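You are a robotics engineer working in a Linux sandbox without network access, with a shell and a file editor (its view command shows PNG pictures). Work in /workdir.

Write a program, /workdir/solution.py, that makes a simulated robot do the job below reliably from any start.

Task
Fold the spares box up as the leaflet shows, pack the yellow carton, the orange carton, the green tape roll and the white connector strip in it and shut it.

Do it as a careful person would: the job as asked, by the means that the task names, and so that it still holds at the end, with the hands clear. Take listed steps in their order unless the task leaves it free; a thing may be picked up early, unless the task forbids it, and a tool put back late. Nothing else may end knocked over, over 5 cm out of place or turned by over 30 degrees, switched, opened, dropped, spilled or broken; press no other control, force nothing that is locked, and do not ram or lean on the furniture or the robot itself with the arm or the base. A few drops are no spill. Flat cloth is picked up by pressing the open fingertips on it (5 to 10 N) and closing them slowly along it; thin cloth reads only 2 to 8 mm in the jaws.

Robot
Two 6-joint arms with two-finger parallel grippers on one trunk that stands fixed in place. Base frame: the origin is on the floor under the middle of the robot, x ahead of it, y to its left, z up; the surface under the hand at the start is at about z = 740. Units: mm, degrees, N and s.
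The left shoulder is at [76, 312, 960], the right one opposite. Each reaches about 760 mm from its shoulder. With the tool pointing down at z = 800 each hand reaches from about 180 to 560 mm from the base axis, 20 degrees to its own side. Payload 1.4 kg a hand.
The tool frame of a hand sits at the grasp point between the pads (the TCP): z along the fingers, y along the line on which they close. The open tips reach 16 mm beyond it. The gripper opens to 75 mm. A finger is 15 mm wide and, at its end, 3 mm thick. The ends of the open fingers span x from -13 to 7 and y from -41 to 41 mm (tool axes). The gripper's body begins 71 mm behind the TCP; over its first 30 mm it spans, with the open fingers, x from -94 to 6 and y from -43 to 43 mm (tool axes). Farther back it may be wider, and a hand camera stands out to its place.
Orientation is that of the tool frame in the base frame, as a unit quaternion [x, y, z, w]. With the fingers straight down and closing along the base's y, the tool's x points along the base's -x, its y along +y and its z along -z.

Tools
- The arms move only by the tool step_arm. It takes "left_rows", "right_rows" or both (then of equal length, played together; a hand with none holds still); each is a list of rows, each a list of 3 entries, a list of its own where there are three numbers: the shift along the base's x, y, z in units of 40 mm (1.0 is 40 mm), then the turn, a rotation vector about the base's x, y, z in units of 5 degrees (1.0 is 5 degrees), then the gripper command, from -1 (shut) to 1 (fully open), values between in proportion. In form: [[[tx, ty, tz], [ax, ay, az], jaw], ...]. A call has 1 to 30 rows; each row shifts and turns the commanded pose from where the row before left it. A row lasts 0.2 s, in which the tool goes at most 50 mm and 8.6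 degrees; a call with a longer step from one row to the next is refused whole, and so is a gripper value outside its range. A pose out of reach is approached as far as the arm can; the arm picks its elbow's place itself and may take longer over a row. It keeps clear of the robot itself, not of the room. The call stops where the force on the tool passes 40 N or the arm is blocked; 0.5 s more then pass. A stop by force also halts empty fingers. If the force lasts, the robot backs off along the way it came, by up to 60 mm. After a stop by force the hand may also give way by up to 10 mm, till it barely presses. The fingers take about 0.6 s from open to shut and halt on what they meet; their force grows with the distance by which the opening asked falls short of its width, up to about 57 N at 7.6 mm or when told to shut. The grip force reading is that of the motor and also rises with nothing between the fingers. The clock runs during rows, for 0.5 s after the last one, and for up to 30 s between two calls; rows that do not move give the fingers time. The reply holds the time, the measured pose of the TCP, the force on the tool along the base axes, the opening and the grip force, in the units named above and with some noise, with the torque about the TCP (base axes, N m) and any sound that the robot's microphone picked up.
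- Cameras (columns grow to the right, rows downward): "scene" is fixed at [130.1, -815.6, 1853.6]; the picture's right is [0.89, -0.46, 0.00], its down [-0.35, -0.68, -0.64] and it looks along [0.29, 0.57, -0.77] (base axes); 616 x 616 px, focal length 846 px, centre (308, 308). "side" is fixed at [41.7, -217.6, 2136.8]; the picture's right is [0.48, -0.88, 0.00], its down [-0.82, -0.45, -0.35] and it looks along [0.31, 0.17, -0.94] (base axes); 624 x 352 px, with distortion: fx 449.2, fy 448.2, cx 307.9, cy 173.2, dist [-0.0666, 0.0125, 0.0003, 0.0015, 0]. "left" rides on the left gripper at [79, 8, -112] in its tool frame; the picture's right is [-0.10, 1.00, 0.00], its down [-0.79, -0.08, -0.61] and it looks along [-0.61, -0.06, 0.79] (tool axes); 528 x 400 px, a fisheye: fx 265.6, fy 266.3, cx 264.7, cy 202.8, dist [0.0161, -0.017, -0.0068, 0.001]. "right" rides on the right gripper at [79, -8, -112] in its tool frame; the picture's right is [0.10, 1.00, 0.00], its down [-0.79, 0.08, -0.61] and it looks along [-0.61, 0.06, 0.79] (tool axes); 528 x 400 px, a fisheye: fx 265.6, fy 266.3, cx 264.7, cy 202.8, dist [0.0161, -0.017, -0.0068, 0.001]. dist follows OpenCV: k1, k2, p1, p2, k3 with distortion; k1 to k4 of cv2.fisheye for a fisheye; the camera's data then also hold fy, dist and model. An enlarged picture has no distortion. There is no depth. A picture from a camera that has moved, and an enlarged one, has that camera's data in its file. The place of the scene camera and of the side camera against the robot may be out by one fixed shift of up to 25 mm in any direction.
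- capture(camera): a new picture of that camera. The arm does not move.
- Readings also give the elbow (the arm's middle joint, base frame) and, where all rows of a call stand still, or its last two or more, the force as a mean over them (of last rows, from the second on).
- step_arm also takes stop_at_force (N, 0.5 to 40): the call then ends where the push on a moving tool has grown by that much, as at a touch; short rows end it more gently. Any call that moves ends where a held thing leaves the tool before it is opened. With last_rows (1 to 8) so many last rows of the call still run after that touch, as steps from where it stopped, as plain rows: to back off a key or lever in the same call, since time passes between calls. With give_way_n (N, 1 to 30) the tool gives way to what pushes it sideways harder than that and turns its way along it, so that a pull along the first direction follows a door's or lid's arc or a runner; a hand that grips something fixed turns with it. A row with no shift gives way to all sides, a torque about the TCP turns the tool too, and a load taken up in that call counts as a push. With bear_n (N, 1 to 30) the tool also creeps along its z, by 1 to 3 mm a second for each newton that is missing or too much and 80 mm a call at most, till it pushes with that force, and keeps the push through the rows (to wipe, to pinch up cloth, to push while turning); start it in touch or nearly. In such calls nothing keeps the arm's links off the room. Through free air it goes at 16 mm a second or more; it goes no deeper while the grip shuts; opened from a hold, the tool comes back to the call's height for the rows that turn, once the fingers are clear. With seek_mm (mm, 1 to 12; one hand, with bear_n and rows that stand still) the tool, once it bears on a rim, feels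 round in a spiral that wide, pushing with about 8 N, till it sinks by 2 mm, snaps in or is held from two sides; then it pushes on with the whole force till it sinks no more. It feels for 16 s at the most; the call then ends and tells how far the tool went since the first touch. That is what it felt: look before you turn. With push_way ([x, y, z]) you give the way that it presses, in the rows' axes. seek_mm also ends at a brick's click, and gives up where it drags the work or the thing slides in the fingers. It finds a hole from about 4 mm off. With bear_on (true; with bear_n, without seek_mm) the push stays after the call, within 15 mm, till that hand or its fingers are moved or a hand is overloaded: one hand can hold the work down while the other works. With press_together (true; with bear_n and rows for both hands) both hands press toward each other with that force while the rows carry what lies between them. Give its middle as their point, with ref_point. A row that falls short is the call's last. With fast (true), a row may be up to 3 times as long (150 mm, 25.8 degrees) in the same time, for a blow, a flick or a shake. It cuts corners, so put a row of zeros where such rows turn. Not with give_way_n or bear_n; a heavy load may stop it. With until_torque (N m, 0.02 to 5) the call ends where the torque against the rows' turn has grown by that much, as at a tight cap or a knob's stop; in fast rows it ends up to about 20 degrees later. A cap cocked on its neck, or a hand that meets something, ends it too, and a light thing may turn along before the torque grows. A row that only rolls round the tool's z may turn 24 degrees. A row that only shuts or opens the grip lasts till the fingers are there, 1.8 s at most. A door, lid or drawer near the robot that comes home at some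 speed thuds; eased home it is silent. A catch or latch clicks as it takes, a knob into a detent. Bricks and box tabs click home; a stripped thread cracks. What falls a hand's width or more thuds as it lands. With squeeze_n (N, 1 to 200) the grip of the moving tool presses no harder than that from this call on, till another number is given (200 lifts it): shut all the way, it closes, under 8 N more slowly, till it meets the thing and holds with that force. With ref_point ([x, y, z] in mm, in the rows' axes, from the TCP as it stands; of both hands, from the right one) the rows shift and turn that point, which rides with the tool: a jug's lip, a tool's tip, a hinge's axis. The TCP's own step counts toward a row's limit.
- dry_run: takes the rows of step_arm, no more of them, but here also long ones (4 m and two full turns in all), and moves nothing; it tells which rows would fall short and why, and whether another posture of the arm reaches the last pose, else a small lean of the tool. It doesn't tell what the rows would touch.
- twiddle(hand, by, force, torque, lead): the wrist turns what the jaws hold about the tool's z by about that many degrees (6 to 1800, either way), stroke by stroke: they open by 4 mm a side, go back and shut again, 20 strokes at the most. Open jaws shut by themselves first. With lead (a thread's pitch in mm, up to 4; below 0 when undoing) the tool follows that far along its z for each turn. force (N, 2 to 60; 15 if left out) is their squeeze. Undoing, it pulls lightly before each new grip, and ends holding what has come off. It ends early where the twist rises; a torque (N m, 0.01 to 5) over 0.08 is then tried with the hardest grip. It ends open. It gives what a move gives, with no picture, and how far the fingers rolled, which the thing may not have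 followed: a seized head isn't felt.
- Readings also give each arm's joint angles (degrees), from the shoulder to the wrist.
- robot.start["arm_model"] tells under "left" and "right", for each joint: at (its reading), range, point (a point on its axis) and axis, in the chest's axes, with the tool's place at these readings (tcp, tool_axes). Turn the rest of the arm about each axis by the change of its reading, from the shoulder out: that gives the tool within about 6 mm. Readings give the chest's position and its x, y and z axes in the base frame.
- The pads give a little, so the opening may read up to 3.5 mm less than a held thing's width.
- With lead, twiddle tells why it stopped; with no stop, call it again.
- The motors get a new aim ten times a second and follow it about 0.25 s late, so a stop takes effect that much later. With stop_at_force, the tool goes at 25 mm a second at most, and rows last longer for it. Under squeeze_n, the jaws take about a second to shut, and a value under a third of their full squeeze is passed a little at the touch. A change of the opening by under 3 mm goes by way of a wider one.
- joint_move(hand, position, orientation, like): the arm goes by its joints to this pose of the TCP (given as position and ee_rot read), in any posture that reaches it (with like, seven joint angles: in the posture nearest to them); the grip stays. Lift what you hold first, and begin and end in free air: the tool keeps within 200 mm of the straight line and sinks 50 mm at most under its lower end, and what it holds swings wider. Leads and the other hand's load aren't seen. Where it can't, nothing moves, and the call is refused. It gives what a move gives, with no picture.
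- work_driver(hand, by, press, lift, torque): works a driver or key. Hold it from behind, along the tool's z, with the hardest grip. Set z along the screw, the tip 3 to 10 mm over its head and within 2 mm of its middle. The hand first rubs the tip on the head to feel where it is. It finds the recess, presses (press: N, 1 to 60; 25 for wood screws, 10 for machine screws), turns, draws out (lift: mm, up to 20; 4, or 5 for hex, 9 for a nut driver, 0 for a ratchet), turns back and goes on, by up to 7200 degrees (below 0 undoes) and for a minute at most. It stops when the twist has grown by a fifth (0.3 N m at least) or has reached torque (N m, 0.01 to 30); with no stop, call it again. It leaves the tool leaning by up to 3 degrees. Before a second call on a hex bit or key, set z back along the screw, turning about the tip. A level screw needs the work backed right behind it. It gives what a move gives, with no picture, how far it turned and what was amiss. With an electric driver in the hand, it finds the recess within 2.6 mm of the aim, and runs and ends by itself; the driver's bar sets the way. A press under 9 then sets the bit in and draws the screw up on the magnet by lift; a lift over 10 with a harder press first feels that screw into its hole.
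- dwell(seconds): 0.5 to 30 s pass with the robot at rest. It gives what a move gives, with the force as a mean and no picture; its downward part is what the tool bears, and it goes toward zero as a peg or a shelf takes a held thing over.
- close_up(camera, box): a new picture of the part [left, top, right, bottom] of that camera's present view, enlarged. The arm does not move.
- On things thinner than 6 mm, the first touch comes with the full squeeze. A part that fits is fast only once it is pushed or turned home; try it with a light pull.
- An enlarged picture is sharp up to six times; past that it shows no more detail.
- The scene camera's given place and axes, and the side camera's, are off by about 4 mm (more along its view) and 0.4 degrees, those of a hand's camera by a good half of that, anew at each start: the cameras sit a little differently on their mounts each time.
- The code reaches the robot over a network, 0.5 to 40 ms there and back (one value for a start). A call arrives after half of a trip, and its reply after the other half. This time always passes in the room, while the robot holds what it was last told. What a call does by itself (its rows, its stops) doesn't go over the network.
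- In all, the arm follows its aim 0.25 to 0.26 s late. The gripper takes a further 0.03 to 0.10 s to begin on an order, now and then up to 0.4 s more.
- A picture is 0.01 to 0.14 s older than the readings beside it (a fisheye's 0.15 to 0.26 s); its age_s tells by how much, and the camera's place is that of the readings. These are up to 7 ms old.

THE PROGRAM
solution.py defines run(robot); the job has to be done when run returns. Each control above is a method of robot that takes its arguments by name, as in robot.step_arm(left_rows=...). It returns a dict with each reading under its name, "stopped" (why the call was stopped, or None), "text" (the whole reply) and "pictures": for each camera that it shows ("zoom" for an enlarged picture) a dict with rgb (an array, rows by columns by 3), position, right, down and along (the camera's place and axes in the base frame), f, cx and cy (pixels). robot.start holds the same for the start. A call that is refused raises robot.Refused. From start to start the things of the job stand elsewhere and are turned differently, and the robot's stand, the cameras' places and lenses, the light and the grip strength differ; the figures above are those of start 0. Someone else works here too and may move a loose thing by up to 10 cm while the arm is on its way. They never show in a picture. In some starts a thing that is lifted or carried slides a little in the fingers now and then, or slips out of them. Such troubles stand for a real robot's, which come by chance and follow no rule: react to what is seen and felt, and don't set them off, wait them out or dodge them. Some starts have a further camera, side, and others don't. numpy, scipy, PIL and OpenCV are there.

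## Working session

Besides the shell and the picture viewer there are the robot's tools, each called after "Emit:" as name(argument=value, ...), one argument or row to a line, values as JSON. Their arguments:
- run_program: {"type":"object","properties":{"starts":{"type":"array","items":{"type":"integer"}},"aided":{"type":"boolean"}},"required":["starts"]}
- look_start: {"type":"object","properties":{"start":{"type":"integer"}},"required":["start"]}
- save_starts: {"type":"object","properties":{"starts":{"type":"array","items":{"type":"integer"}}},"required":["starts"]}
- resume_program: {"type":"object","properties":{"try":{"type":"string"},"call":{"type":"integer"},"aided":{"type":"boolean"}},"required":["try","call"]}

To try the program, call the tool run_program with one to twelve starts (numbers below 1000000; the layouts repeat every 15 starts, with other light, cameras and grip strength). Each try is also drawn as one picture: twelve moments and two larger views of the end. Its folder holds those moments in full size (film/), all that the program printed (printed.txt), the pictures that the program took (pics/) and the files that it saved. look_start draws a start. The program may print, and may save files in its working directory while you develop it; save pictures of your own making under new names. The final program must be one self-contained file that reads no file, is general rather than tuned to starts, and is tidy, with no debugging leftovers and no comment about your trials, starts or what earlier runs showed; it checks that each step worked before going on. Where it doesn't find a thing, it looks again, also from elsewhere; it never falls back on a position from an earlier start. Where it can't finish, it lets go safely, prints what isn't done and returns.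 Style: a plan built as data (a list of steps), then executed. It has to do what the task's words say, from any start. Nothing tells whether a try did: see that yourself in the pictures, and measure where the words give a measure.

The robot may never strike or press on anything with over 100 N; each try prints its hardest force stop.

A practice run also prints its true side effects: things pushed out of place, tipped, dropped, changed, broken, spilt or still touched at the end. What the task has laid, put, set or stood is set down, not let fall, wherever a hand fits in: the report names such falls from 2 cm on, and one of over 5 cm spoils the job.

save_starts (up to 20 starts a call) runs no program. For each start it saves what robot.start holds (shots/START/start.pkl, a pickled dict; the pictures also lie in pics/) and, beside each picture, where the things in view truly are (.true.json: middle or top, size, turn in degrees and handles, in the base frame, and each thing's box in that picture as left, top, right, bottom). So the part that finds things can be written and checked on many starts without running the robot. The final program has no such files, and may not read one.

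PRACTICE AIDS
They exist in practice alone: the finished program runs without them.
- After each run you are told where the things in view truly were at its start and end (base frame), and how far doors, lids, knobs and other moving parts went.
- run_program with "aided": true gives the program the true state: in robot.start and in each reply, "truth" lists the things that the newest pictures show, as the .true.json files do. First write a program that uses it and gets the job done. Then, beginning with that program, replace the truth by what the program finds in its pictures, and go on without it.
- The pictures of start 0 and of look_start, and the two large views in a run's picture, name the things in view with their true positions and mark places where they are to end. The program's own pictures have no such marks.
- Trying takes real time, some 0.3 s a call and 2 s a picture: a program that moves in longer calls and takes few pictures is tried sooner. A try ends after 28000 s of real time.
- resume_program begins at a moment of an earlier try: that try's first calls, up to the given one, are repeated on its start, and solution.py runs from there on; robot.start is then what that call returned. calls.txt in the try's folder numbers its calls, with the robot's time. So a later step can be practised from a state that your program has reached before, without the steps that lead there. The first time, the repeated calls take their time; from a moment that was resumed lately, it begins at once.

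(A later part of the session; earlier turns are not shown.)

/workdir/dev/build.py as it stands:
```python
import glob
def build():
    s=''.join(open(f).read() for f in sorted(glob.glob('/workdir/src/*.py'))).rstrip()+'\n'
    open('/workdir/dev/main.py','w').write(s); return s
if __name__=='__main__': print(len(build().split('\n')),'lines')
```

```bash
cd /workdir; cat src/70*
```

```text
# ---------------------------------------------------------------- ways to fold

SIDES = ['left side', 'right side']
EARS = ['left front ear', 'right front ear', 'left back ear', 'right back ear']
WINGS = ['left lid wing', 'right lid wing']
FRONT = ['front wall', 'wall top', 'inner wall', *EARS[:2]]
LID = ['back wall', 'lid', 'lid flap', *WINGS]
SIZE = {'left side': 48, 'right side': 48, 'left lid wing': 40.5, 'right lid wing': 40.5,
        'lid flap': 39, 'inner wall': 45.3, 'front wall': 56}
PRESS = 19
CREEP = 12  # seconds for which a fold is held so that it sets


def springs_back_to(angle):
    return 0.62 * angle - 4


class Site:
    """Frame on the table under a crease: x outward across it, y along it, z up."""

    def __init__(self, name, facing, along=0, lean=0):
        panel = PANELS[name]
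        self.axes = rz(atan(*panel.outward[::-1]))
        self.origin = np.array([*panel.crease, 0]) + self.axes[:, 1] * along
        self.facing, self.lean = facing, lean

    def pose(self, out, up, tilt, gap, shift=0, press=0, at=0):
        """The hand with its jaws across the crease and its top leaning outward by tilt.

        The point (out, up) lies on the line of the fingertips, shift outward of their middle;
        the hand presses down on the point of that line that lies at outward of their middle.
        """
        rot = self.axes @ ry(tilt) @ rx(self.lean) @ rz(-90 * self.facing) @ DOWN
        tip = self.origin + self.axes @ [out, 0, up] - rot[:, 1] * self.facing * shift
        return Pose(tip, rot, gap, -press * UP, np.array([0, at * self.facing, 0.0]))

    def pinning(self, pin, roll, gap, press=PRESS, up=2):
        """The inner fingertip stands so far inside the crease and the hand rolls inward on it."""
        return self.pose(-pin, up, -roll, gap, -gap / 2, press, -gap / 2)

    def swung(self, pose, angle):
        """The pose folded up about the crease."""
        rot, pivot = turn(-self.axes[:, 1] * angle), self.origin + UP * CARD / 2
        return pose._replace(tip=pivot + rot @ (pose.tip - pivot), rot=rot @ pose.rot)


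def lift_edge(site, size, angle, roll):
    """Pinch a low panel between its edge and its crease and roll it up.

    The outer fingertip stays on the table until the inner one has slid to the crease.
    """
    span = size * cos(angle)

    def beyond(out, up, tilt, gap=JAW_OPEN, press=0):
        return site.pose(span + out, up, tilt, gap, gap / 2, press)

    clear = 5 + angle / 10
    gaps = np.arange(span + 3, JAW_OPEN - 2.5, 3.2)[::-1]
    slide = [beyond(np.interp(gap, (62 - angle / 2, JAW_OPEN), (-4, clear)), -1, atan(CARD, gap),
                    gap, 13) for gap in gaps]
    pinch = [beyond(-4, -1, tilt, span + 1, press) for tilt, press in ((3, 15), (2, 17), (0.5, PRESS))]
    pinch += [site.pinning(0, part, span - 2, PRESS * min(1, 1.4 - part / 80))
              for part in (2, 5, 8, *range(12, roll, 5), roll)]
    pinch = [pose._replace(gap=span - 12) for pose in pinch]
    opening = [site.pinning(0, min(roll, part), gap, 6) for part, gap in
               zip(np.linspace(roll, 36, 5), np.linspace(span - 2, size + 14, 5))]
    return [Leg([beyond(clear, 16 + size * sin(angle), 4), beyond(clear, 4, 4)], {}, SETTLE),
            Leg([beyond(clear, -1, 3.5), beyond(clear, -1, 2.5, press=13)] + slide,
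                {'speed': 12, **FULL}),
            *(Leg(pinch[part], {'squeeze_n': 16}) for part in np.s_[:3, 3:5, 5:7, 7:9]),
            Leg(pinch[9:], {'squeeze_n': 16}, CREEP / 2),
            Leg(opening + [site.pinning(pin, min(roll, 36) * part, size + 14, 0, up)
                           for pin, part, up in ((1, 1, 8), (22, 0.8, 45))])]


def face_grip(site, size, angle, tilt):
    """Legs that take a raised panel flat between the pads, and the poses of that grip."""
    depth = min((size * sin(angle) - 2 - 13 * sin(abs(site.lean))) / cos(tilt), size - 15)
    skew = depth * cos(angle + tilt) / sin(angle + tilt)
    clear = np.interp(angle, (15, 60), (5, 18))

    def at(fold, lean, gap, deeper=0, shift=0, press=0):
        return site.pose(size * cos(fold) - (depth + deeper) * sin(lean),
                         size * sin(fold) + CARD / 2 - (depth + deeper) * cos(lean),
                         lean, gap, shift, press)

    def gripping(fold, gap=0, press=0, drawn=False):
        return at(fold, 90 - fold, gap, -depth - 14 if drawn else 0, 0, press)

    wide = skew + clear + 18
    shut = [at(angle, tilt, gap, 1, max(skew / 2, gap / 2 - clear * gap / wide))
            for gap in [*np.linspace(wide, 0, 6), 0, 0]]
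    return [Leg([at(angle, tilt, wide, deeper, wide / 2 - clear) for deeper in (-depth - 16, -depth - 6)],
                {}, SETTLE),
            Leg(shut + [gripping(90 - tilt)], {'speed': 40, **FULL})], gripping


def bend_over(site, size, angle, tilt, roll):
    """Grip a raised panel and bend it past upright."""
    legs, gripping = face_grip(site, size, angle, tilt)
    rest = max(angle, springs_back_to(90 + roll)) + 8
    return legs + [
        Leg([gripping(fold, press=5) for fold in np.linspace(90 - tilt, 90 + roll, 10)[1:]],
            {'speed': 40}, CREEP),
        Leg([gripping(fold, press=2) for fold in np.linspace(90 + roll, rest, 6)]
            + [gripping(rest, gap) for gap in (5, 10, 20, 40)] + [gripping(rest, 40, drawn=True)])]


def press_over(site, size, angle, fold, slope):
    """Lay a steep panel over with a face of the shut fingers that flattens to the slope on the way.

    At first the face slides up along the panel's edge, so that friction helps to raise it.
    """
    upright, corner = (np.interp(abs(site.facing), (1, 1.5, 2), values) for values in ((82, 53, 45), (3, 8, 10)))
    near, rest = min(fold - 24, 132), springs_back_to(fold) + 12

    def at(bend, beside=0, above=0):
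        face = np.interp(bend, (105, 140), (60, slope))
        slant, reach = min(face, 180 - bend), np.interp(bend, (50, 100), (27, 15))
        return site.pose(size * cos(bend) + reach * cos(slant) + corner + beside,
                         size * sin(bend) - reach * sin(slant) + 7 * sin(abs(site.lean)) + above, face - upright, 0)

    def pushing(bend):
        way = site.axes @ [-sin(min(bend, 147)), 0, cos(min(bend, 147))]
        return at(bend)._replace(force=way * np.interp(bend - angle, (0, 45, 75), (0, 3.3, 5)))

    return [Leg([at(angle, 8, above) for above in (45, 12)], {'speed': 70}, SETTLE),
            Leg([at(angle, 8)] + [pushing(bend) for bend in np.linspace(angle, near, 10)], {'speed': 30, **FULL}),
            Leg([pushing(near + (fold - near) * part) for part in (0.1, 0.4, 0.7, 0.9, 1)],
                {'speed': 30, 'most': 3}, CREEP),
            Leg([at(*values) for values in np.linspace((fold, 0, 0), (rest, 0, 8), 5)] + [at(rest, 5, 40)],
                {'speed': 60})]


def raise_ways(belief, name, fold):
    """Ways to bring a side, wing, flap or wall further toward the given fold."""
    size, angle, ways = SIZE[name], belief.angle(name), []
    spread = 18 if 'wing' in name or 'wall' in name else 45
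    carried = [other for other in PANELS if _hangs_on(other, name)]

    def offer(reached, cost, legs, held=False):
        if springs_back_to(reached) > angle + 4 or reached >= fold:
            ways.append(Way(3 * min(reached, fold) - cost - abs(along) / 10, legs, carried,
                            {name: springs_back_to(reached)}, held=held))

    for facing, along in itertools.product((1, -1), (0, spread, -spread)):
        for roll in (26, 32, 40, 48, 56) if angle < 45 else ():
            offer(angle + roll, 0, lift_edge(Site(name, facing, along), size, max(angle, 0), roll))
        tilts = {min(limit, max(0, slope - angle)) for slope in (52, 65, 85) for limit in (8, 50)}
        rolls = {min(roll, fold - 90) for roll in (5, 25, 45, 62)}
        for lean in (0, 22, -22) if fold > 90 else ():
            site = Site(name, facing, along, lean)
            for tilt, roll in itertools.product(tilts, rolls):
                if angle < 50 and angle + tilt > 51 and size * sin(angle) > 8 + abs(lean) / 3:
                    offer(90 + roll, (abs(lean) - tilt) / 2, bend_over(site, size, angle, tilt, roll))
    for facing, along, lean, slope in itertools.product((2, 1.5, -1.5, 1, -1), (0, spread, -spread), (0, 22, -22),
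                                                        (30, 42) if angle > 46 else ()):
        site = Site(name, facing, along, lean)
        offer(fold, abs(lean) + slope - 30, press_over(site, size, angle, fold, slope), True)
    return ways


def wing_ways(belief, name):
    """A wing should end leaning in a little, so it is pressed right down only if less was too little."""
    return raise_ways(belief, name, np.interp(belief.angle(name), (72, 76, 82, 90), (157, 168, 168, 162)))


def ear_ways(belief, name):
    """Ways to take an ear between the pads and turn it about its crease."""
    panel, ways = PANELS[name], []
    side, angle = panel.parent, belief.angle(name)
    upward = np.array([np.sign(panel.crease[0]), 0, 0])
    outward = np.array([*panel.outward, 0.0])

    def at(fold, lean, gap, height=24, skew=0):
        angles = belief.angles
        angles[[NUMBER[side], NUMBER[name]]] = lean, fold
        rots, shifts = panel_frames((0, 0, 0), angles)
        rot, shift = rots[NUMBER[name]], shifts[NUMBER[name]] - TABLE * UP
        point = (np.array([PANELS[side].crease[0], panel.crease[1], 0]) + upward * height
                 + outward * (35 + 8 * facing))
        axes = np.array([outward * facing, np.cross(outward * facing, upward), -upward]).T
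        return Pose(rot @ point + shift, rot @ turn(crease_axis(panel) * skew) @ axes, gap)

    for facing, skew, lean, top in itertools.product((1, -1), (0, 25), (82, 92), (135, 148)[:1 + ('back' in name)]):
        first, rest = angle + skew, springs_back_to(top)
        shut = [at(angle + skew * part, lean, 40 * (1 - part), 24, skew * (1 - part))
                for part in (0.25, 0.5, 0.75, 1, 1, 1)]
        if rest > angle + 5:
            ways.append(Way(2 * (top - 135) - skew / 5 - lean / 2, [
                Leg([at(angle, lean, 40, height, skew) for height in (62, 24)], {'speed': 60}),
                Leg(shut + [at(fold, 88, 0) for fold in np.linspace(first, (first + top) / 2, 6)], FULL),
                Leg([at(fold, 88, 0) for fold in np.linspace((first + top) / 2, top + 4, 6)], {}, CREEP),
                Leg([at(fold, 88, 0) for fold in np.linspace(top, rest + 12, 5)]
                    + [at(rest + 5, 86, gap) for gap in (8, 16, 30, 40)] + [at(rest + 5, lean, 40, 66)])],
                [name, side], {name: rest}, {side: belief.angle(side)}, True))
    return ways


def front_wall_ways(belief, name):
    """Ways to grip the inner wall and swing the front wall up by it."""
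    start, angle, ways = belief.angle(name), belief.bend('inner wall'), []
    for facing, tilt, bend in itertools.product((1, -1), (50, 40, 30), (40, 25, 10)):
        wall = Site(name, facing)
        legs, gripping = face_grip(Site('inner wall', facing), SIZE['inner wall'], angle, tilt)
        legs = [leg._replace(poses=[wall.swung(pose, start) for pose in leg.poses]) for leg in legs]
        ways.append(Way(tilt + bend / 2, legs + [
            Leg([wall.swung(gripping(inner)._replace(force=-3 * wall.axes[:, 0] - UP), fold)
                 for fold, inner in np.linspace((start, 90 - tilt), (92, bend), 12)], {'most': 8}, CREEP),
            Leg([wall.swung(gripping(inner), fold) for fold, inner in np.linspace((92, bend), (58, 32), 5)]
                + [wall.swung(gripping(32, *values), 58) for values in ((5,), (15,), (40,), (40, 0, True))])],
            FRONT, {name: 52, 'inner wall': 30}, held=True))
    return ways


def wall_top_ways(belief, name):
    """Ways to break the wall top's first crease while the pads hold its second one flat."""
    wall, ways = belief.angle('front wall'), []
    for facing, roll in itertools.product((1, -1), (55, 48, 40)):
        site, last = Site('front wall', facing, 18 * facing), min(60, roll + 10)

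        def at(fold, roll, gap, shift=0, radius=46, above=0, press=0):
            return site.pose(radius * cos(fold) - above * sin(roll),
                             radius * sin(fold) + CARD / 2 + above * cos(roll), -roll, gap, shift, press)

        grip = [at(wall + (78 - wall) * part, -12, 50 * (1 - part), -14 * (1 - part))
                for part in (0, 0.2, 0.4, 0.6, 0.8, 1, 1, 1)]
        bend = [at(fold, part, 0, 0, 47.5, press=3)
                for fold, part in zip(np.linspace(78, last, 10), np.linspace(-12, roll, 10))]
        back = [at(last, part, 0, 0, 48) for part in np.linspace(roll, 24, 4)]
        ways.append(Way(roll, [
            Leg([at(wall, -5, 50, -14, above=72), at(wall, -5, 50, -14, above=62)], {}, SETTLE),
            Leg(grip, {'speed': 50, **FULL}),
            Leg(bend[:5], {'most': 14}),
            Leg(bend[5:], {'most': 14}, CREEP),
            Leg(back + [at(last, 24, gap, 0, 48, above) for gap, above in ((6, 0), (16, 3), (40, 12), (40, 66))])],
            FRONT, {name: 24}, {'front wall': wall, 'wall top': 37}, True))
    return ways


def inner_wall_ways(belief, name):
    """Ways to press the inner wall down over the ears, pinch it upright and push its tabs home.

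    The pinch leans inward, which lifts the tabs as they slide over the base. For the last push
    the hand leans along the wall, so that the edge of its body bears on the wall top.
    """
    wall, start, ways = belief.angle(name), belief.bend('inner wall'), []
    for facing, lean in itertools.product((1, -1), (8, 18, 0)):
        site = Site(name, facing, 55 * facing)

        def at(out, up, gap=68, press=0, tilt=lean):
            return site.pose(out, up, tilt, gap, -gap / 2, press, -gap / 2)

        def on_face(fold, bend, above=0):
            out, up = (48.5 * f(fold) + 7 * f(fold + 0.7 * bend) + 36 * f(fold + bend)
                       + (CARD / 2 + above) * f(fold + bend - 90) for f in (cos, sin))
            return at(out, up + CARD / 2)

        def astride(aside, up, press, gap=4):
            pose = Site(name, facing, 55 * facing, aside * facing).pose(-3, up, -press / 8, gap, 0, press)
            return pose._replace(lever=PALM)

        push = [on_face(*angles) for angles in np.linspace((wall, start), (72, start + 8), 4)]
        over = [at(*values) for values in ((-23, 74, 68, 0), (-28, 68, 68, 1), (-31, 62, 68, 1), (-33, 56, 68, 2),
                                           (-34, 50, 68, 2), (-34, 44, 62, 3), (-33, 38, 54, 3), (-32, 32, 44, 3),
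                                           (-29, 26, 34, 3))]
        ways.append(Way(-abs(lean - 8), [
            Leg([on_face(wall, start, above) for above in (40, 12)], {'speed': 60}, SETTLE),
            Leg(push + [pose for pose in over if pose.tip[2] < push[-1].tip[2]],
                {'speed': 40, 'most': 8, **FULL}, within=14),
            Leg([at(-27, 20, 33, 3, -4), at(-23, 14, 32, 3, -13)]),
            Leg([at(out, 13, gap, 5, -13) for out, gap in ((-18, 24), (-13, 16), (-8, 8), (-8, 4), (-8, 4))],
                {'squeeze_n': 40}),
            Leg([astride(0, 12, 2)], {'squeeze_n': 9}),
            Leg([astride(15, 10, 0), astride(26, 13, 8), astride(26, 13, 17)]),
            Leg([astride(26, 13, 22), astride(26, 13, 22, 13)], {'jolts': 2}, 4),
            Leg([astride(20, 13, 0, 13), site.pose(-3.5, 25, 0, 40), site.pose(-3.5, 70, 0, 40)], FULL)],
            FRONT + SIDES + ['base'], {name: 89.5, 'inner wall': 92},
            {'wall top': 87, **dict.fromkeys(SIDES + EARS[:2], 89)}, True))
    return ways


def wall_grips():
    """Pairs of legs with which the helping hand takes hold of a finished wall and leaves it."""
    for facing, side in itertools.product((1, -1), (1, -1)):
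        for site, out in ((Site('front wall', facing, 40 * side), -3.5),
                          (Site('right side' if side > 0 else 'left side', facing, -25 * side, 22 * side), 0)):
            def leg(*values):
                poses = [site.pose(out, 29, 0, gap, 0, press) for _, gap, press in values]
                return Leg([drawn_back(pose, drawn) for pose, (drawn, _, _) in zip(poses, values)],
                           {'speed': 60, **FULL}, 0, True)

            yield (leg((55, 34, 0), (0, 34, 0), (0, 18, 0), *[(0, 0, 0)] * 3, (0, 0, 6)),
                   leg((0, 0, 0), (0, 18, 0), (0, 34, 0), (55, 34, 0)))


def back_wall_ways(belief, name):
    """Ways to swing the lid up by a wing, so that its creases are broken and it stays off the table."""
    start, ways = (belief.angle('back wall'), belief.angle(name)), []
    for side, facing, lean, lift in itertools.product((1, -1), (1, -1), (48, 36, 12), (72, 62, 55)):
        if facing != side and lean > 12:
            continue
        angle, wing = belief.angle(WINGS[side > 0]) + 2, Site(WINGS[side > 0], facing, -10 * side, -lean * side)

        def at(fold, bend, gap=0, drawn=0):
            pose = drawn_back(wing.pose(18 * cos(angle), 18 * sin(angle) + CARD / 2, 90 - angle, gap), drawn)
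            return Site('back wall', 1).swung(Site('lid', 1).swung(pose, bend), fold)

        bent, rest = (lift - 26, 28), (springs_back_to(lift) - 12, 12)
        legs = [Leg([at(*start, 30, drawn) for drawn in (75, 55)], {}, SETTLE),
                Leg([at(*start, gap) for gap in (30, 20, 10, 0, 0, 0)], {'speed': 60, **FULL}),
                Leg([at(*angles) for angles in np.linspace(start, (lift, 0), 7)], {'most': 5}, CREEP),
                Leg([at(*angles) for angles in np.linspace((lift, 0), bent, 4)], {'most': 5}, CREEP / 2),
                Leg([at(*angles) for angles in np.linspace(bent, rest, 4)]
                    + [at(*rest, gap) for gap in (6, 18, 30)] + [at(*rest, 30, 70)], {'speed': 70})]
        ways += [Way(lift - lean / 5 + (angle - 95) / 2, [grip, *legs, leave], LID + FRONT + SIDES,
                     {'back wall': 18, name: 8}) for grip, leave in wall_grips()]
    return ways


def lid_ways(belief, name):
    """Ways to push the lid over from behind while the helping hand holds the box and tucks the flap.

    The push begins at the lid's crease and only ever slides away from it, so that the back wall
    is upright when the wings go in. The lower finger backs that wall up, also against the tuck.
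    """
    wall, lid, ways = belief.angle('back wall'), belief.angle(name), []
    for facing, front_facing, tilt in itertools.product((1, -1), (1, -1), (54, 47, 40)):
        hinge, front = Site('back wall', facing), Site('front wall', front_facing)

        def at(fold, bend, reach, gap=0, above=0, press=0):
            above += (153 - reach) * math.tan(np.clip(98 - tilt - fold - bend, 0, 50) * RAD)
            out, up = (48.2 * f(fold) + reach * f(fold + bend) + (2 + above) * f(fold + bend - 90)
                       for f in (cos, sin))
            return hinge.pose(out, max(up + CARD / 2, 6), tilt, gap, -gap / 2, press, -gap / 2)

        def run(first, last, count):
            return [at(*values) for values in np.linspace(first, last, count)]

        def astride(fold, bend, above=0, press=0):
            gap = np.interp(bend, (30, 52, 62, 80), (13 / cos(tilt), 26 / cos(tilt), 74, 42 / sin(tilt)))
            return at(fold, bend, (gap * cos(tilt) - 4) / sin(bend), gap, above, press)

        def on_top(out, up, lean=32, gap=0, press=0):
            return front.pose(out, up, lean, gap, 0, press)

        def tuck(rise, flap, beyond=0):
            return front.pose(153.3 * cos(rise) + 26 * cos(flap - rise) - 161.6 - beyond,
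                              153.3 * sin(rise) - 26 * sin(flap - rise) + 49.6, 44 - rise, 40, 20, 0, 20)

        leaning, bend = np.multiply((0.56, 0.44), 123 - tilt), np.clip(lid + 4, 30, 56)
        lifting = run((wall, lid, 125), (*leaning, 115), 5) if wall + lid < 108 - tilt else []
        under = at(wall, lid, 125, above=10) if lifting else at(*leaning, 18, above=8)
        raising = [Leg(lifting + [at(*leaning, 18)], {'speed': 70}),
                   Leg(run((*leaning, 18), (92, 28, 18), 6), {'speed': 30, 'most': 5}, CREEP)]
        if wall > 38:
            under, raising = astride(wall, bend, 12), []
        ways.append(Way(tilt / 2, [
            Leg([on_top(-3.5, 100), on_top(-3.5, 60)], {}, SETTLE, True),
            Leg([on_top(-3.5, 53), on_top(-3.5, 52, press=12)], {'speed': 15}, 0, True),
            Leg([under._replace(tip=under.tip + step) for step in ((0, 50, 80), (0, 50, 0), 0)]),
            *raising,
            Leg([astride(max(wall, 48), bend, 6)], {'speed': 60}),
            Leg([astride(fold, bend) for fold in (60, 72, 84, 92, 92)], {'speed': 30, 'most': 5}),
            Leg([astride(91, angle) for angle in np.linspace(bend, 62, 7)], {'speed': 25, 'most': 6}, within=8),
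            Leg([astride(90, 62, press=1.5)]),
            Leg([on_top(-3.5, 52), on_top(-3.5, 62), on_top(50, 75), on_top(60, 130, 20, 40),
                 on_top(20, 165, 5, 40)], {}, 0, True, {'back wall': 89, 'lid': 60}),
            Leg([tuck(40, 50), tuck(33, 50)], {'speed': 50}, SETTLE, True),
            Leg([tuck(28, 62), tuck(27, 80)], {'speed': 30}, 0, True),
            Leg([astride(94, 62)]),
            Leg([tuck(*values) for values in ((27, 96, 3), (26, 112, 7), (24, 122, 10), (20, 122, 10),
                                              (15, 122, 10), (10, 116, 8))], {'speed': 30, 'most': 5}, 0, True),
            Leg([astride(90, 81), astride(90, 82, press=4)], {'speed': 40}),
            Leg([tuck(12, 60), on_top(-5, 90, 25, 40), on_top(-18, 90, -3, 22)], {'speed': 50}, 0, True),
            Leg([on_top(-18, 52, -3, 22), on_top(-18, 51, -3, 22, 7)], {'speed': 25}, 2 * CREEP, True),
            Leg([astride(90, 88), drawn_back(astride(90, 88), 70)], {'speed': 40}),
            Leg([on_top(-18, 52, -3, 22), on_top(-18, 110, -3, 22)], {'speed': 40}, 0, True)],
            LID + FRONT, {'back wall': 88, name: 93}, {'lid flap': 85, **dict.fromkeys(WINGS + EARS[2:], 90)}))
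    return ways


def slide_ways(belief, goal):
    """Ways to slide the box to a place by a standing side."""
    start, ways = belief.place, []
    step = np.r_[(rz(-start[2]) @ (goal - start))[:2], goal[2] - start[2]]

    def along_the_way(pose, part=1.0):
        pose = placed(pose, step * part)
        return pose._replace(tip=pose.tip - TABLE * UP)

    for name, facing, along in itertools.product(('left side', 'right side'), (1, -1), (0, 35, -35)):
        angle, site = belief.angle(name), Site(name, facing, along)
        for lean in (max(angle, 75), 90) if angle > 55 else ():
            def at(radius, gap):
                return site.pose(radius * cos(lean), radius * sin(lean) + 1.4, 90 - lean, gap)
            ways.append(Way(20 - abs(along) / 10 - abs(lean - angle) / 3, [
                Leg([at(64, 44), at(24, 44)], {'speed': 60}),
                Leg([at(24, gap) for gap in (30, 20, 10, 0, 0, 0)]
                    + [along_the_way(at(25, 0), part) for part in np.linspace(0, 1, 8)],
                    {'speed': 70, 'spin': 20, **FULL}),
                Leg([along_the_way(at(*values)) for values in ((25, 10), (25, 44), (64, 44))])],
                [name], moves={name: angle}))
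    return ways
```

```bash
cd /workdir; cat src/60*
```

```text
# ---------------------------------------------------------------- the workplace

# A leg is a run of poses in the box frame, the options to move with, a pause after it, whether
# it is for the helping hand, the folds with which that hand then looks for the box, and by how much
# at most a pushing hand may fall short of the last pose.
Leg = namedtuple('Leg', 'poses options pause helping sees within', defaults=({}, 0, False, {}, math.inf))
# A way is one manner of doing something; each hand's first pose in it lies in free air. It names
# the panels that may be touched, the angles that it should leave the folded panels at, those of
# the panels that move along, and whether the other hand has to hold the blank down.
Way = namedtuple('Way', 'merit legs touches folds moves held', defaults=({}, {}, False))
Choice = namedtuple('Choice', 'hand way hold')
SETTLE = -1
HOLD_FORCE = 14
HOLD_BEND = 6.5  # a resting joint that gives way much more than this counts as blocked


def manner(hand, way):
    """What ways have in common that go about the same fold in much the same posture."""
    return hand, *way.folds, len(way.legs), *np.rint(1.5 * way.legs[0].poses[0].rot[:2, 0])


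class Cell:
    """The robot with all that it knows of the table."""

    def __init__(self, robot):
        self.robot = robot
        self.belief = Belief()
        self.arms = {hand: Arm(self, hand, robot.start) for hand in SIDE}
        self.table = None
        self.loose = {}  # places of the spares on the table
        self.packed = {}  # places of the spares in the box, in its frame
        self.handled = set()  # the spares that a hand has had
        self.holder = None
        self.overviews = Counter()
        self.letdowns = Counter()  # how often each manner fell short
        self.in_work = ()  # panels that were handled and have not been seen since
        self.earlier = None  # the belief from before that, in case the handling came to nothing

    def call(self, name, **arguments):
        reply = getattr(self.robot, name)(**arguments)
        if 'left_position' in reply:
            for arm in self.arms.values():
                arm.read(reply)
        return reply

    # ------------------------------------------------------------ looking

    def picture(self, hand):
        picture = self.call('capture', camera=hand)['pictures'][hand]
        return View(picture, hand, self.arms[hand].motors, self.arms[hand].way)

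    def note_spare(self, name, views, least):
        """Take a spare's place from the picture that shows it best. False if none shows it that well."""
        box = self.belief.place
        known = self.spares(box).get(name)
        quality, place = max((found for view in views for found in find_spare(view, name)
                              if known is None or length((found[1] - known)[:2]) < 130),
                             key=lambda found: found[0], default=(0, box))
        within = (place - box) @ rz(box[2])
        inside = abs(within[:2]).max() < 80
        if quality < least or not (name in self.handled if inside else name not in self.packed):
            return False
        self.forget_spare(name)
        (self.packed if inside else self.loose)[name] = within if inside else place
        return True

    def note_spares(self, views):
        for name in SPARES:
            self.note_spare(name, views, 2.5 if name in self.missing() else 5)

    def missing(self):
        return [name for name in SPARES if name not in self.loose and name not in self.packed]

    def account_for_spares(self):
        if self.missing():
            raise Failed(f'the {self.missing()[0]} is not to be seen')

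    def forget_spare(self, name):
        self.loose.pop(name, None)
        self.packed.pop(name, None)

    def look(self, hand, share=0.5):
        """Whether that share of the box's edges is found from where the hand is."""
        view = self.picture(hand)
        matched = self.belief.update(view, share=share)
        if matched:
            self.note_spares([view])
        return matched

    def overview(self, hand):
        """Pictures of the hand's half of the table, from high above and each time from elsewhere."""
        aside, turned = ((0, 1), (-50, -1), (35, 0.4), (-25, -0.5))[self.overviews[hand] % 4]
        self.overviews[hand] += 1
        self.arms[OTHER[hand]].park()
        for x, y, roll in ((390, 440, 75), (400, 300, -70), (340, 200, 0), (380, 90, 70), (340, -10, -20)):
            point = np.array([x, (y + aside) * SIDE[hand], TABLE])
            pose = Pose(point, rz(bearing(hand, point) + roll * turned * SIDE[hand]) @ DOWN, JAW_OPEN)
            if self.arms[hand].visit(pose, 215, 200):
                yield self.picture(hand)
        self.arms[hand].park()

    def survey(self):
        """Find the flat blank and the spares, and map the table."""
        for arm in self.arms.values():
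            arm.travel(arm.rest_pose(), 200)
        views = [view for hand in SIDE for view in self.overview(hand)]
        self.belief = find_blank(views)
        self.note_spares(views)
        self.account_for_spares()
        self.table = Table(views, rim_points(self.belief.frames())
                           + [spare_rim(*spare) for spare in self.loose.items()])

    def viewpoints(self, hand, name):
        """Poses from which the hand's camera tells the panel's angle, the nearest first."""
        frames, rot = self.belief.frames(), self.arms[hand].goal.rot
        point, normal = rim_points(frames)[NUMBER[name]].mean(0), frames[0][NUMBER[name]][:, 2]
        inward = normal * (1, 1, 0) / max(length(normal[:2]), 0.1)
        offset = np.interp(atan(length(normal[:2]), normal[2]), (35, 75, 99, 100, 125), (-70, 70, 90, -70, 0))
        now = np.clip(wrap(atan(-rot[1, 0], -rot[0, 0]) - bearing(hand, point)), -100, 100)
        rolls = sorted((0, 45, -45, 90, -90), key=lambda roll: abs(abs(roll - now) - 50))
        for back, (roll, above) in itertools.product(range(0, 301, 60), zip((now, *rolls), (10, 30, 30, 50, 50, 70))):
            rot = rz(bearing(hand, point) + roll) @ DOWN
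            shift = inward * (offset - 79 * inward @ rot[:, 0]) - back * rz(bearing(hand, point))[:, 0]
            with contextlib.suppress(Failed):
                pose = raised(hand, Pose(point + shift, rot, JAW_OPEN), self.safe_height() + above)
                if ((pose.tip - point) @ rot[:, 0] > -40 and self.room_for(hand, pose) > 5
                        and self.arms[hand].route(pose, self.safe_height())):
                    yield pose

    def _sighted(self, hand):
        """The belief that agrees best with a clear picture of the panels in work."""
        name = self.in_work[-1] if self.in_work else 'base'
        for pose in itertools.islice(self.viewpoints(hand, name), 12):
            self.arms[hand].travel(pose)
            view = self.picture(hand)
            rivals = copy.deepcopy([self.belief, self.earlier])
            best = max((belief for belief in rivals if belief and belief.find_anew(view, self.in_work)),
                       key=lambda belief: belief.agreement(view) + 10 * (belief is rivals[0]), default=None)
            if best and best.shows(view, self.in_work):
                return best
        raise Failed(f'the {name} is not to be seen')

    def inspect(self, hand):
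        """Find the box anew with the panels that were handled, and look again after a surprise."""
        if self.holder != OTHER[hand]:
            self.arms[OTHER[hand]].park()
        for _ in range(2):
            self.belief, self.earlier = self._sighted(hand), self.belief
            if abs(self.belief.angles - self.earlier.angles).max() < 16:
                break
        self.earlier, self.in_work = None, ()

    def reassess(self):
        """See how the box stands after a mishap, with the nearer hand first."""
        hand = 'left' if self.belief.place[1] > 0 else 'right'
        try:
            self.inspect(hand)
        except Failed:
            self.arms[hand].park()
            self.inspect(OTHER[hand])

    # ------------------------------------------------------------ room to move

    def safe_height(self):
        if 'lid' in self.in_work:
            return 245
        return max(np.vstack(rim_points(self.belief.frames()))[:, 2].max() - TABLE, 35) + 40

    def room_for(self, hand, pose):
        """How far an arm on its way is from the robot itself and from tall things."""
        balls = pose_balls(hand, pose)
        return min(shelf_clearance(balls) + 2, clearance(balls, self.arms[OTHER[hand]].balls()) - 5,
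                   self.table.clearance(balls) if self.table else math.inf)

    def clear_of_other(self, hand, balls):
        """Whether the balls of a hand keep well away from the other arm when that is parked."""
        other = self.arms[OTHER[hand]]
        return clearance(balls, pose_balls(other.hand, other.rest_pose())) > 32

    def spares(self, box):
        """The places of all spares with the box at the given one."""
        return {**self.loose, **{name: box + rz(box[2]) @ place for name, place in self.packed.items()}}

    def room_round(self, balls, spares):
        return min([self.table.clearance(balls)]
                   + [clearance(balls, spare_balls(*spare)) for spare in spares.items()])

    def with_box_at(self, place):
        """A copy of the workplace to plan with."""
        twin = copy.copy(self)
        twin.belief = copy.deepcopy(self.belief)
        twin.belief.expect_place(place, 0)
        return twin

    def _overhang(self, frames):
        """By how much the box hangs too far over the table's edge."""
        rims = rim_points(frames)
        return -min(self.table.margin(rims[NUMBER['base']]) + 10, self.table.margin(rims[NUMBER['lid']]) + 60)

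    def _room_at(self, place):
        """Below zero, the box would meet something at that place or hang too far over the edge."""
        frames = panel_frames(place, self.belief.angles)
        points = np.pad(np.vstack(rim_points(frames)), ((0, 0), (0, 1)))
        return min(self.room_round(points, self.loose) - 5, -self._overhang(frames))

    def sweep(self, hand, poses, frames, touches, need):
        """Least margin of the arm in the poses and the balls that it fills; None if too tight."""
        postures, least = [], 30
        for pose in poses:
            q, margin = inverse(hand, pose.tip, pose.rot)
            least = min(least, margin)
            if least < need:
                return None
            postures.append((q, pose.gap))
        balls = np.vstack([arm_balls(hand, *posture) for posture in postures])
        body = balls[balls[:, 3] > FINGER_BALLS[0, 3]]
        others = [name not in touches for name in PANELS]
        spares = {name: place for name, place in self.loose.items() if name not in touches}
        least = min(least, shelf_clearance(balls), self.room_round(balls, spares),
                    self.table.margin(balls[balls[:, 2] < TABLE + 9]) - 3,
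                    (body[:, 2] - body[:, 3]).min() - TABLE,
                    panel_clearance(frames, body)[others].min() + 4,
                    (panel_clearance(frames, balls[balls[:, 2] > TABLE + 18])[others].min() - 3) * 2 + need)
        return (least, balls) if least >= need else None

    def _holds(self, hand, place):
        """Poses in which shut fingers pin down a panel that lies flat."""
        rots, _ = self.belief.frames()
        spots = {'lid': ((0, 190), (0, 245), (55, 160), (-55, 160), (55, 260), (-55, 260)), 'base': ((0, 0),),
                 'front wall': ((0, -110),), 'inner wall': ((0, -160),)}
        for (lean, aside), name, roll in itertools.product(
                ((15, 0), (30, 0), (15, 25), (30, 25), (42, 0), (42, 20), (55, 0)), spots,
                (0, 85, -85)):
            for spot in spots[name] if rots[NUMBER[name]][2, 2] > cos(5) else ():
                tip = at_place(np.array([*spot, TABLE + CARD + 2]), place)
                yield Pose(tip, rz(bearing(hand, tip)) @ ry(-lean) @ rx(-aside * SIDE[hand])
                           @ rz(roll) @ DOWN, 0)

    def _rehearse(self, hand, way, place, frames, need):
        """Least margin of the way and the balls that its main hand fills; None if too tight."""
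        sweeps, now = [], {}
        for helping, user in enumerate((hand, OTHER[hand])):
            legs = [leg for leg in way.legs if leg.helping == helping]
            if legs:
                now[user] = legs[0].poses[0]
                ends = [now[user]] + [leg.poses[-1] for leg in legs]
                sweeps.append(self.sweep(user, (placed(pose, place) for pose in ends), frames,
                                         way.touches, need))
                if not sweeps[-1] or not self.can_leave(user, placed(now[user], place)):
                    return None
        for leg in way.legs if len(now) > 1 else ():
            now[OTHER[hand] if leg.helping else hand] = leg.poses[-1]
            if clearance(*(pose_balls(user, placed(now[user], place)) for user in SIDE)) < need:
                return None
        if any(inverse(OTHER[hand] if leg.helping else hand, *placed(pose, place)[:2])[1] < need - 2
               for leg in way.legs for pose in leg.poses[:-1]):
            return None
        return min(sweep[0] for sweep in sweeps), sweeps[0][1]

    def can_leave(self, hand, pose):
        with contextlib.suppress(Failed):
            return self.table.clearance(pose_balls(hand, raised(hand, pose, self.safe_height() + 10))) > 0
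        return False

    def _best(self, ways, place, need):
        """The best choice of hand, way and hold with the box at that place, or None."""
        frames, found = panel_frames(place, self.belief.angles), []

        @functools.cache
        def holds(hand):
            sweeps = ((pose, self.sweep(hand, [pose], frames, (), need + 4)) for pose in self._holds(hand, place))
            return [(pose, sweep[1], 30 + need) for pose, sweep in sweeps
                    if sweep and self.clear_of_other(hand, sweep[1])]

        for hand, way in itertools.product(SIDE, ways):
            sweep = self._rehearse(hand, way, place, frames, need)
            if sweep:
                cost = 20 * (hand == self.holder) + max(12, way.merit / 5) * self.letdowns[manner(hand, way)]
                found.append((way.merit + sweep[0] - cost, hand, way, sweep[1]))
        for _, hand, way, balls in sorted(found, key=lambda entry: -entry[0]):
            other = self.arms[OTHER[hand]]
            if not way.held:
                return Choice(hand, way, None)
            present = [(other.goal, other.balls(), 25)] if self.holder == other.hand else []
            for hold, filled, room in present + holds(other.hand):
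                if (clearance(balls, filled) > room
                        and panel_clearance(frames, filled)[[NUMBER[name] for name in way.folds]].min() > 40):
                    return Choice(hand, way, hold)
        return None

    # ------------------------------------------------------------ acting on the box

    def hold(self, hand, pose):
        arm = self.arms[hand]
        arm.travel(pose._replace(tip=pose.tip + 12 * UP))
        give = abs(joint_torques(forward(hand, arm.motors), pose.tip, UP) / JOINT_STIFFNESS).max()
        arm.work(pose, pose._replace(force=-min(HOLD_FORCE, HOLD_BEND / give) * UP), speed=15)
        self.holder = hand

    def let_go(self):
        if self.holder:
            arm, self.holder = self.arms[self.holder], None
            light = arm.goal._replace(force=np.zeros(3))
            arm.work(light, light._replace(tip=light.tip + 25 * UP), speed=40)
            arm.park()

    def park(self):
        """Take both hands away, the holding one last."""
        for hand in sorted(SIDE, key=lambda hand: hand == self.holder):
            if hand == self.holder:
                self.let_go()
            self.arms[hand].park()

    def approach(self, choice):
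        """Bring the hands into place. False if the box turns out to be elsewhere."""
        arm, other = self.arms[choice.hand], self.arms[OTHER[choice.hand]]
        place = self.belief.place
        if choice.hold is not other.goal:
            if self.holder or choice.hold:
                self.arms[OTHER[self.holder or other.hand]].park()
            self.let_go()
            if choice.hold:
                self.hold(other.hand, choice.hold)
            else:
                other.park()
        self.belief.expect_place(place, 5)
        firsts = {other if leg.helping else arm: leg.poses[0] for leg in reversed(choice.way.legs)}
        if other in firsts:
            arm.park()
        for (user, pose), share in zip(firsts.items(), (0.5, 0.25)):
            user.travel(placed(pose, place))
            if not self.look(user.hand, share):
                self.inspect(user.hand)
                return False
        return length((self.belief.place - place) * (1, 1, 3)) < 20

    def follow(self, hand, legs, place):
        for leg in legs:
            arm = self.arms[OTHER[hand] if leg.helping else hand]
            move = arm.drive if 'most' in leg.options else arm.move if 'jolts' in leg.options else arm.work
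            move(*(placed(pose, place) for pose in leg.poses), **leg.options)
            if (arm.goal.tip - arm.pose().tip) @ arm.goal.force / max(length(arm.goal.force), 1) > leg.within:
                raise Failed('the card does not give way')
            if leg.pause == SETTLE:
                arm.settle()
            elif leg.pause:
                self.call('dwell', seconds=leg.pause)
            if leg.sees:
                self.belief.expect_place(place, 8)
                for name, angle in leg.sees.items():
                    self.belief.expect_angle(name, angle, 5)
                if not self.look(arm.hand):
                    raise Failed('the box does not stand as it should')
                place = self.belief.place

    def _carry_out(self, choice, goal=None):
        """Go the chosen way and see what came of it. False if the box was not where it was thought."""
        hand, way, _ = choice
        self.letdowns[manner(hand, way)] += 1
        if not self.approach(choice):
            self.letdowns[manner(hand, way)] -= 0.5
            return False
        self.in_work, self.earlier = tuple(way.folds), copy.deepcopy(self.belief)
        try:
            self.follow(hand, way.legs, self.belief.place)
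        finally:
            for name, angle in {**way.moves, **way.folds}.items():
                spread = np.clip(abs(angle - self.earlier.angle(name)), 4, 10)
                self.belief.expect_angle(name, angle, spread)
                self.earlier.expect_angle(name, self.earlier.angle(name), spread)
            if goal is not None:
                self.belief.expect_place(goal, 8)
        expected = {name: self.belief.bend(name) for name in way.folds}
        self.inspect(hand)
        self.letdowns[manner(hand, way)] -= all(self.belief.bend(name) > expected[name] - 12 for name in expected)
        return True

    def perform(self, ways):
        """Do one of the ways, first moving the box if none is open. False if there is no place for it."""
        for _ in range(6):
            choice = self._best(ways, self.belief.place, 5)
            if ((choice is None or self._overhang(self.belief.frames()) > 12)
                    and self.slide_box(lambda place: self._best(ways, place, 10))):
                continue
            if choice is None or self._carry_out(choice):
                return choice is not None
        raise Failed('the box does not come within reach')

    def slide_box(self, suits, turn_by=48):
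        """Slide the box to the nearest place that suits, turning it that far at most. False if there is none."""
        start = self.belief.place
        if not slide_ways(self.belief, start):
            return False
        tightest = min(0, self._room_at(start) - 3)
        steps = itertools.product(range(-160, 101, 20), range(-300, 301, 30), range(-turn_by, turn_by + 1, 8))
        for step in sorted(filter(any, steps), key=lambda step: length(np.multiply(step, (1, 1, 2.5)))):
            goal = start + step
            if (self._room_at(goal) >= 0 and suits(goal)
                    and all(self._room_at(place) >= tightest for place in np.linspace(start, goal, 8))):
                choice = self._best(slide_ways(self.belief, goal), start, 4)
                if choice:
                    self._carry_out(choice, goal)
                    return True
        return False
```

```bash
cd /workdir; cat src/75*; cat dev/tr.py; cat dev/hist.py; cat dev/sol.sh dev/all.sh; cat dev/pics.py
```

```text
# ---------------------------------------------------------------- carrying the spares

# The hand's turn against the spare, its lean about the line of the jaws, and how far short of the
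# spare's middle it grips.
Grip = namedtuple('Grip', 'hand name turn lean short')
SQUEEZE = {'squeeze_n': 25}


def grip_width(grip):
    return SPARES[grip.name].size[grip.turn % 180 != 90]


def grip_pose(grip, place, play, above=0):
    """The hand round a spare at the place, with so much play between them."""
    rot = rz(place[2] + grip.turn)
    tip = np.array([*place[:2], TABLE + 3.5 + 8 * sin(grip.lean) + above]) - grip.short * rot[:, 0]
    return Pose(tip, rot @ ry(-grip.lean) @ DOWN, np.clip(grip_width(grip) + play, 0, JAW_OPEN))


def sighting_pose(grip, place):
    """A pose near the grip from which the camera sees the whole spare."""
    pose = grip_pose(grip, place, JAW_OPEN)
    return pose._replace(tip=pose.tip - pose.rot @ (25, 0, 60))


def open_grips(cell, name, need):
    """The grips that a hand can take on a loose spare with that margin, each after its merit."""
    place, frames, round_ = cell.loose[name], cell.belief.frames(), SPARES[name].round
    for hand, angle, lean, short in itertools.product(SIDE, range(0, 360, 30 if round_ else 90),
                                                      (0, 12, 24, 34, 41, 46), (0, 16)):
        grip = Grip(hand, name, angle, lean, short)
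        if cell.letdowns[grip] < 3 and (not short or lean > 40 and angle % 180 == 0 and not round_):
            entry = sighting_pose(grip, place)
            sweep = cell.sweep(hand, [grip_pose(grip, place, 20), entry], frames, [name], need)
            if sweep and cell.clear_of_other(hand, sweep[1]) and cell.can_leave(hand, entry):
                hidden, _ = cast_rays(frames, entry.tip + entry.rot @ EYE, spare_rim(name, place) + 5 * UP, -1)
                ease = np.interp(sweep[0], (1, 6, 15), (-20, 6, 15)) - 80 * hidden.mean()
                yield ease - (lean + grip_width(grip) + short) / 4 - 8 * cell.letdowns[grip], grip


def places_in_box(cell, name):
    """Free places for a spare, clear of where the wings and the flap go in, each after its merit."""
    for place in itertools.product((-48, -36, -18, 0, 18, 36, 48), (-38, -28, -18, 6, 34, 46), range(0, 360, 30)):
        rim = spare_rim(name, place)
        across = abs(rim[:, 0]).max()
        room = min([12] + [clearance(spare_balls(name, place), spare_balls(*other)) for other in cell.packed.items()])
        if across < 76 and abs(rim[:, 1] - 7).max() < 63 and room > 4:
            yield (abs(place[0]) + abs(place[1] - 7) - np.ptp(rim[:, 1]) / 3 + 3 * (room - max(across, 67)),
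                   np.array(place))


def places_on_table(cell, name, worth, gain):
    """Free places on the table that are worth so much more than the spare's, each after its merit."""
    others = {other: place for other, place in cell.loose.items() if other != name}
    now = cell.loose[name][:2]
    for x, y in itertools.product(range(280, 631, 35), range(-210, 421, 35)):
        ball = np.array([[x, y, TABLE + 5, 35]])
        room = min(cell.room_round(ball, others), panel_clearance(cell.belief.frames(), ball).min(),
                   cell.table.margin(ball) - 20, 45)
        if room > 15 and worth(x, y) > worth(*now) + gain:
            for angle in range(0, 360, 30):
                yield room / 2 + worth(x, y) / 3, np.array([x, y, angle])


def places_between_hands(cell, name):
    return places_on_table(cell, name, lambda x, y: -math.hypot(x - 60, abs(y) + 300), 25)


def remoteness(x, y):
    """How far a place is from where the two hands work best together."""
    return math.hypot(x - 380, max(y - 50, 0))


def places_aside(cell, name):
    return places_on_table(cell, name, remoteness, 40)


def best_carry(cell, names, places_for, need=1):
    """The best grip and goal for one of these loose spares, or None."""
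    into_box = places_for is places_in_box
    box, frames, options = cell.belief.place * into_box, cell.belief.frames(), []
    for name in names:
        goals = list(places_for(cell, name))
        options += [(merit + worth, grip, goal) for merit, grip in open_grips(cell, name, need)
                    for worth, goal in goals if grip.lean < 40 or places_for is places_between_hands]
    for _, grip, goal in sorted(options, key=lambda option: -option[0]):
        poses = (placed(grip_pose(grip, goal, 14, above - TABLE), box) for above in (CARD, 70))
        sweep = cell.sweep(grip.hand, poses, frames, [grip.name], need + 5)
        others = {name: place for name, place in cell.spares(cell.belief.place).items() if name != grip.name}
        if sweep and cell.room_round(sweep[1], others) > 1 and cell.clear_of_other(grip.hand, sweep[1]):
            return grip, goal, into_box
    return None


def next_carry(cell, need=1):
    """A carry into the box, or else one that brings a spare nearer to the other hand."""
    return (best_carry(cell, cell.loose, places_in_box, need)
            or best_carry(cell, cell.loose, places_between_hands, need))


def holds(arm, grip):
    """Whether the jaws are as wide as the spare, which may also lie on its side."""
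    return any(abs(arm.gap - width) < 6 for width in SPARES[grip.name].size if width <= grip_width(grip))


def pick_up(cell, grip):
    """Take a spare. False if it lies elsewhere by now or does not come into the grip."""
    arm, place = cell.arms[grip.hand], cell.loose[grip.name]
    cell.arms[OTHER[grip.hand]].park()
    arm.travel(sighting_pose(grip, place))
    view, entry = cell.picture(grip.hand), arm.goal
    cell.belief.aim(view)
    cell.note_spares([view])
    if not cell.note_spare(grip.name, [view], 1):
        cell.forget_spare(grip.name)
        return False
    shift = cell.loose[grip.name] - place
    shift[2] = 0 if SPARES[grip.name].round else wrap(2 * shift[2]) / 2
    if length(shift) > 20:
        return False
    place = place + shift
    arm.work(drawn_back(grip_pose(grip, place, 20), 26))
    arm.settle()
    arm.work(grip_pose(grip, place, 20), speed=40)
    arm.work(*[grip_pose(grip, place, -JAW_OPEN)] * 5, **SQUEEZE)
    cell.handled.add(grip.name)
    cell.forget_spare(grip.name)
    taken = holds(arm, grip)
    pose = arm.goal if taken else grip_pose(grip, place, 20)
    arm.move(pose, drawn_back(pose, 40), entry._replace(gap=pose.gap), speed=60)
    return taken and holds(arm, grip)


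def set_down(cell, grip, goal, into_box):
    """Carry the held spare to a place in the box or on the table. False if it is lost on the way."""
    arm = cell.arms[grip.hand]

    def at(play, above):
        return placed(grip_pose(grip, goal, play, above + CARD * into_box - TABLE), cell.belief.place * into_box)

    arm.travel(at(-JAW_OPEN, 67))
    if into_box:
        cell.belief.expect_place(cell.belief.place, 8)
        if not cell.look(grip.hand):
            raise Failed('the box is not under the hand')
    arm.work(at(-JAW_OPEN, 26), speed=60)
    arm.settle()
    arm.work(at(-JAW_OPEN, -2), speed=30)
    arrived = holds(arm, grip)
    arm.work(*[at(14, -1)] * 3, at(14, 67), speed=60)
    return arrived


def views_round(cell, hand, place):
    """Pictures of a place from three sides."""
    point = np.array([*place[:2], TABLE])
    for roll in (0, 80, -80):
        rot = rz(bearing(hand, point) + roll) @ DOWN
        if cell.arms[hand].visit(Pose(point - 45 * rot[:, 0], rot, JAW_OPEN), cell.safe_height()):
            yield cell.picture(hand)


def find_missing(cell, views):
    """Take pictures for as long as a spare is not accounted for."""
    while cell.missing() and (view := next(views, None)):
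        cell.belief.update(view)
        cell.note_spares([view])


def search_table(cell):
    find_missing(cell, (view for hand in SIDE for view in cell.overview(hand)))
    cell.account_for_spares()


def carry(cell, grip, goal, into_box):
    """Try to take a spare to its goal, and see where it lies after that."""
    place, arrived = cell.loose[grip.name], False
    cell.letdowns[grip] += 1
    if pick_up(cell, grip):
        try:
            arrived = set_down(cell, grip, goal, into_box)
        except Failed:
            if holds(cell.arms[grip.hand], grip):
                set_down(cell, grip, place, False)
                raise
        cell.letdowns[grip] -= arrived
        place = cell.belief.place if into_box else goal
    find_missing(cell, views_round(cell, grip.hand, place))
    if arrived and grip.name in cell.missing():
        (cell.packed if into_box else cell.loose)[grip.name] = goal
    search_table(cell)


def put_aside(cell):
    """Make room for the box by moving the spare that is most in the way."""
    cell.park()
    for name in sorted(cell.loose, key=lambda name: remoteness(*cell.loose[name][:2])):
        if move := best_carry(cell, [name], places_aside):
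            return carry(cell, *move)
    raise Failed('there is no place for the box from which the step can be done')
# tr.py run_glob [from [to]] [-v]: compact trace
import sys,glob,re
v='-v' in sys.argv; A=[a for a in sys.argv[1:] if a!='-v']; lo=int(A[1]) if len(A)>1 else 0; hi=int(A[2]) if len(A)>2 else 1e9
for d in sorted(glob.glob(f'/workdir/runs/{A[0].replace(":","_start")}'+('' if ':' in A[0] else '*'))):
    print('==',d.split('/')[-1]); n=0; out=''
    for l in open(d+'/trace.txt'):
        m=re.search(r'(?:^|\] |CK |at |!! )(\d+) ',l); n=int(m[1]) if m else n
        if not lo<=n<=hi: continue
        if v: out+=l; continue
        if l.strip().startswith('lag') or not l.strip(): continue
        l=re.sub(r'\d+   [lr] g.*','',l); l=re.sub(r'\[[\d. ]+\]','',l); l=re.sub(r'seen \S+ /\S+ t0','',l); l=re.sub(r'!! \d+ row \d+ ','!',l); l=re.sub(r' m\d+','',l) if 0 else l
        out+=re.sub(r'\s+',' ',l).replace(' held','H')+('\n' if l.startswith(('CK','FAIL')) else '')
    print(out)
# hist.py run names... : true angles over the calls, when they change
import sys,pickle,glob,re
for d in sorted(sum((glob.glob('/workdir/runs/'+r.replace(':','_start')+('' if ':' in r else '*')) for r in sys.argv[1].split(',')),[])):
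    try: L=pickle.load(open(d+'/log.pkl','rb'))
    except Exception: continue
    ck={int(b):int(a) for a,b in re.findall(r'CK (\d+) step (\d+)',open(d+'/trace.txt').read())} if glob.glob(d+'/trace.txt') else {}
    lo=ck.get(int(sys.argv[2]),0 if not ck else 1e9); print(d.split('/')[-1],{k:v for k,v in ck.items() if v>=lo})
    for s in sys.argv[3:]:
        last=None; out=[]
        for l in L:
            for n,t in l['truth'].items():
                if ''.join(w[0] for w in n.split())==s and 'now' in t and l['n']>=lo-1 and (last is None or abs(t['now']-last)>=.9): last=t['now']; out.append('%d:%.0f'%(l['n'],last))
        out and print('  ',s,*out)
#!/bin/bash
# sol.sh "go-args" ["extra line"]
cat > /workdir/solution.py <<E2
import sys
sys.path.insert(0,'/workdir/dev')
from wrap import *
def run(robot):
  ${2:-STOP.append(1)}
  go(robot$1)
E2
python3 /workdir/dev/build.py
#!/bin/bash
# all.sh ["go-args"] ["extra line"]: quiet run with real recovery
cat > /workdir/solution.py <<E2
import sys
sys.path.insert(0,'/workdir/dev')
from wrap import *
def run(robot):
  ${2:-pass}
  quiet(robot$1)
E2
python3 /workdir/dev/build.py
# pics.py cols size run:start:n,n ...
import sys,glob,cv2,numpy as np
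cols,S=int(sys.argv[1]),int(sys.argv[2]); ims=[]
for a in sys.argv[3:]:
    r,s,ns=a.split(':')
    for n in ns.split(','):
        for f in glob.glob(f'/workdir/runs/{r}_start{s}/v{int(n):04d}_*.jpg'):
            i=cv2.resize(cv2.imread(f),(S,S*400//528),interpolation=cv2.INTER_AREA); i=(255*(i/255.)**.75).astype('u1'); cv2.putText(i,f'{s}:{n}',(3,14),0,.5,(0,255,255),1); ims.append(i)
ims+=[ims[0]*0]*(-len(ims)%cols); cv2.imwrite('/workdir/dev/a.png',np.vstack([np.hstack(ims[i:i+cols]) for i in range(0,len(ims),cols)]))
```

```bash
cd /workdir/dev; python3 tr.py 119:83 825 880 | cut -c1-220
```

```text
== 119_start83
[l bw m45] 829 bw=17/? l=13/11 lf=59/60 CK 829 step 10 
```

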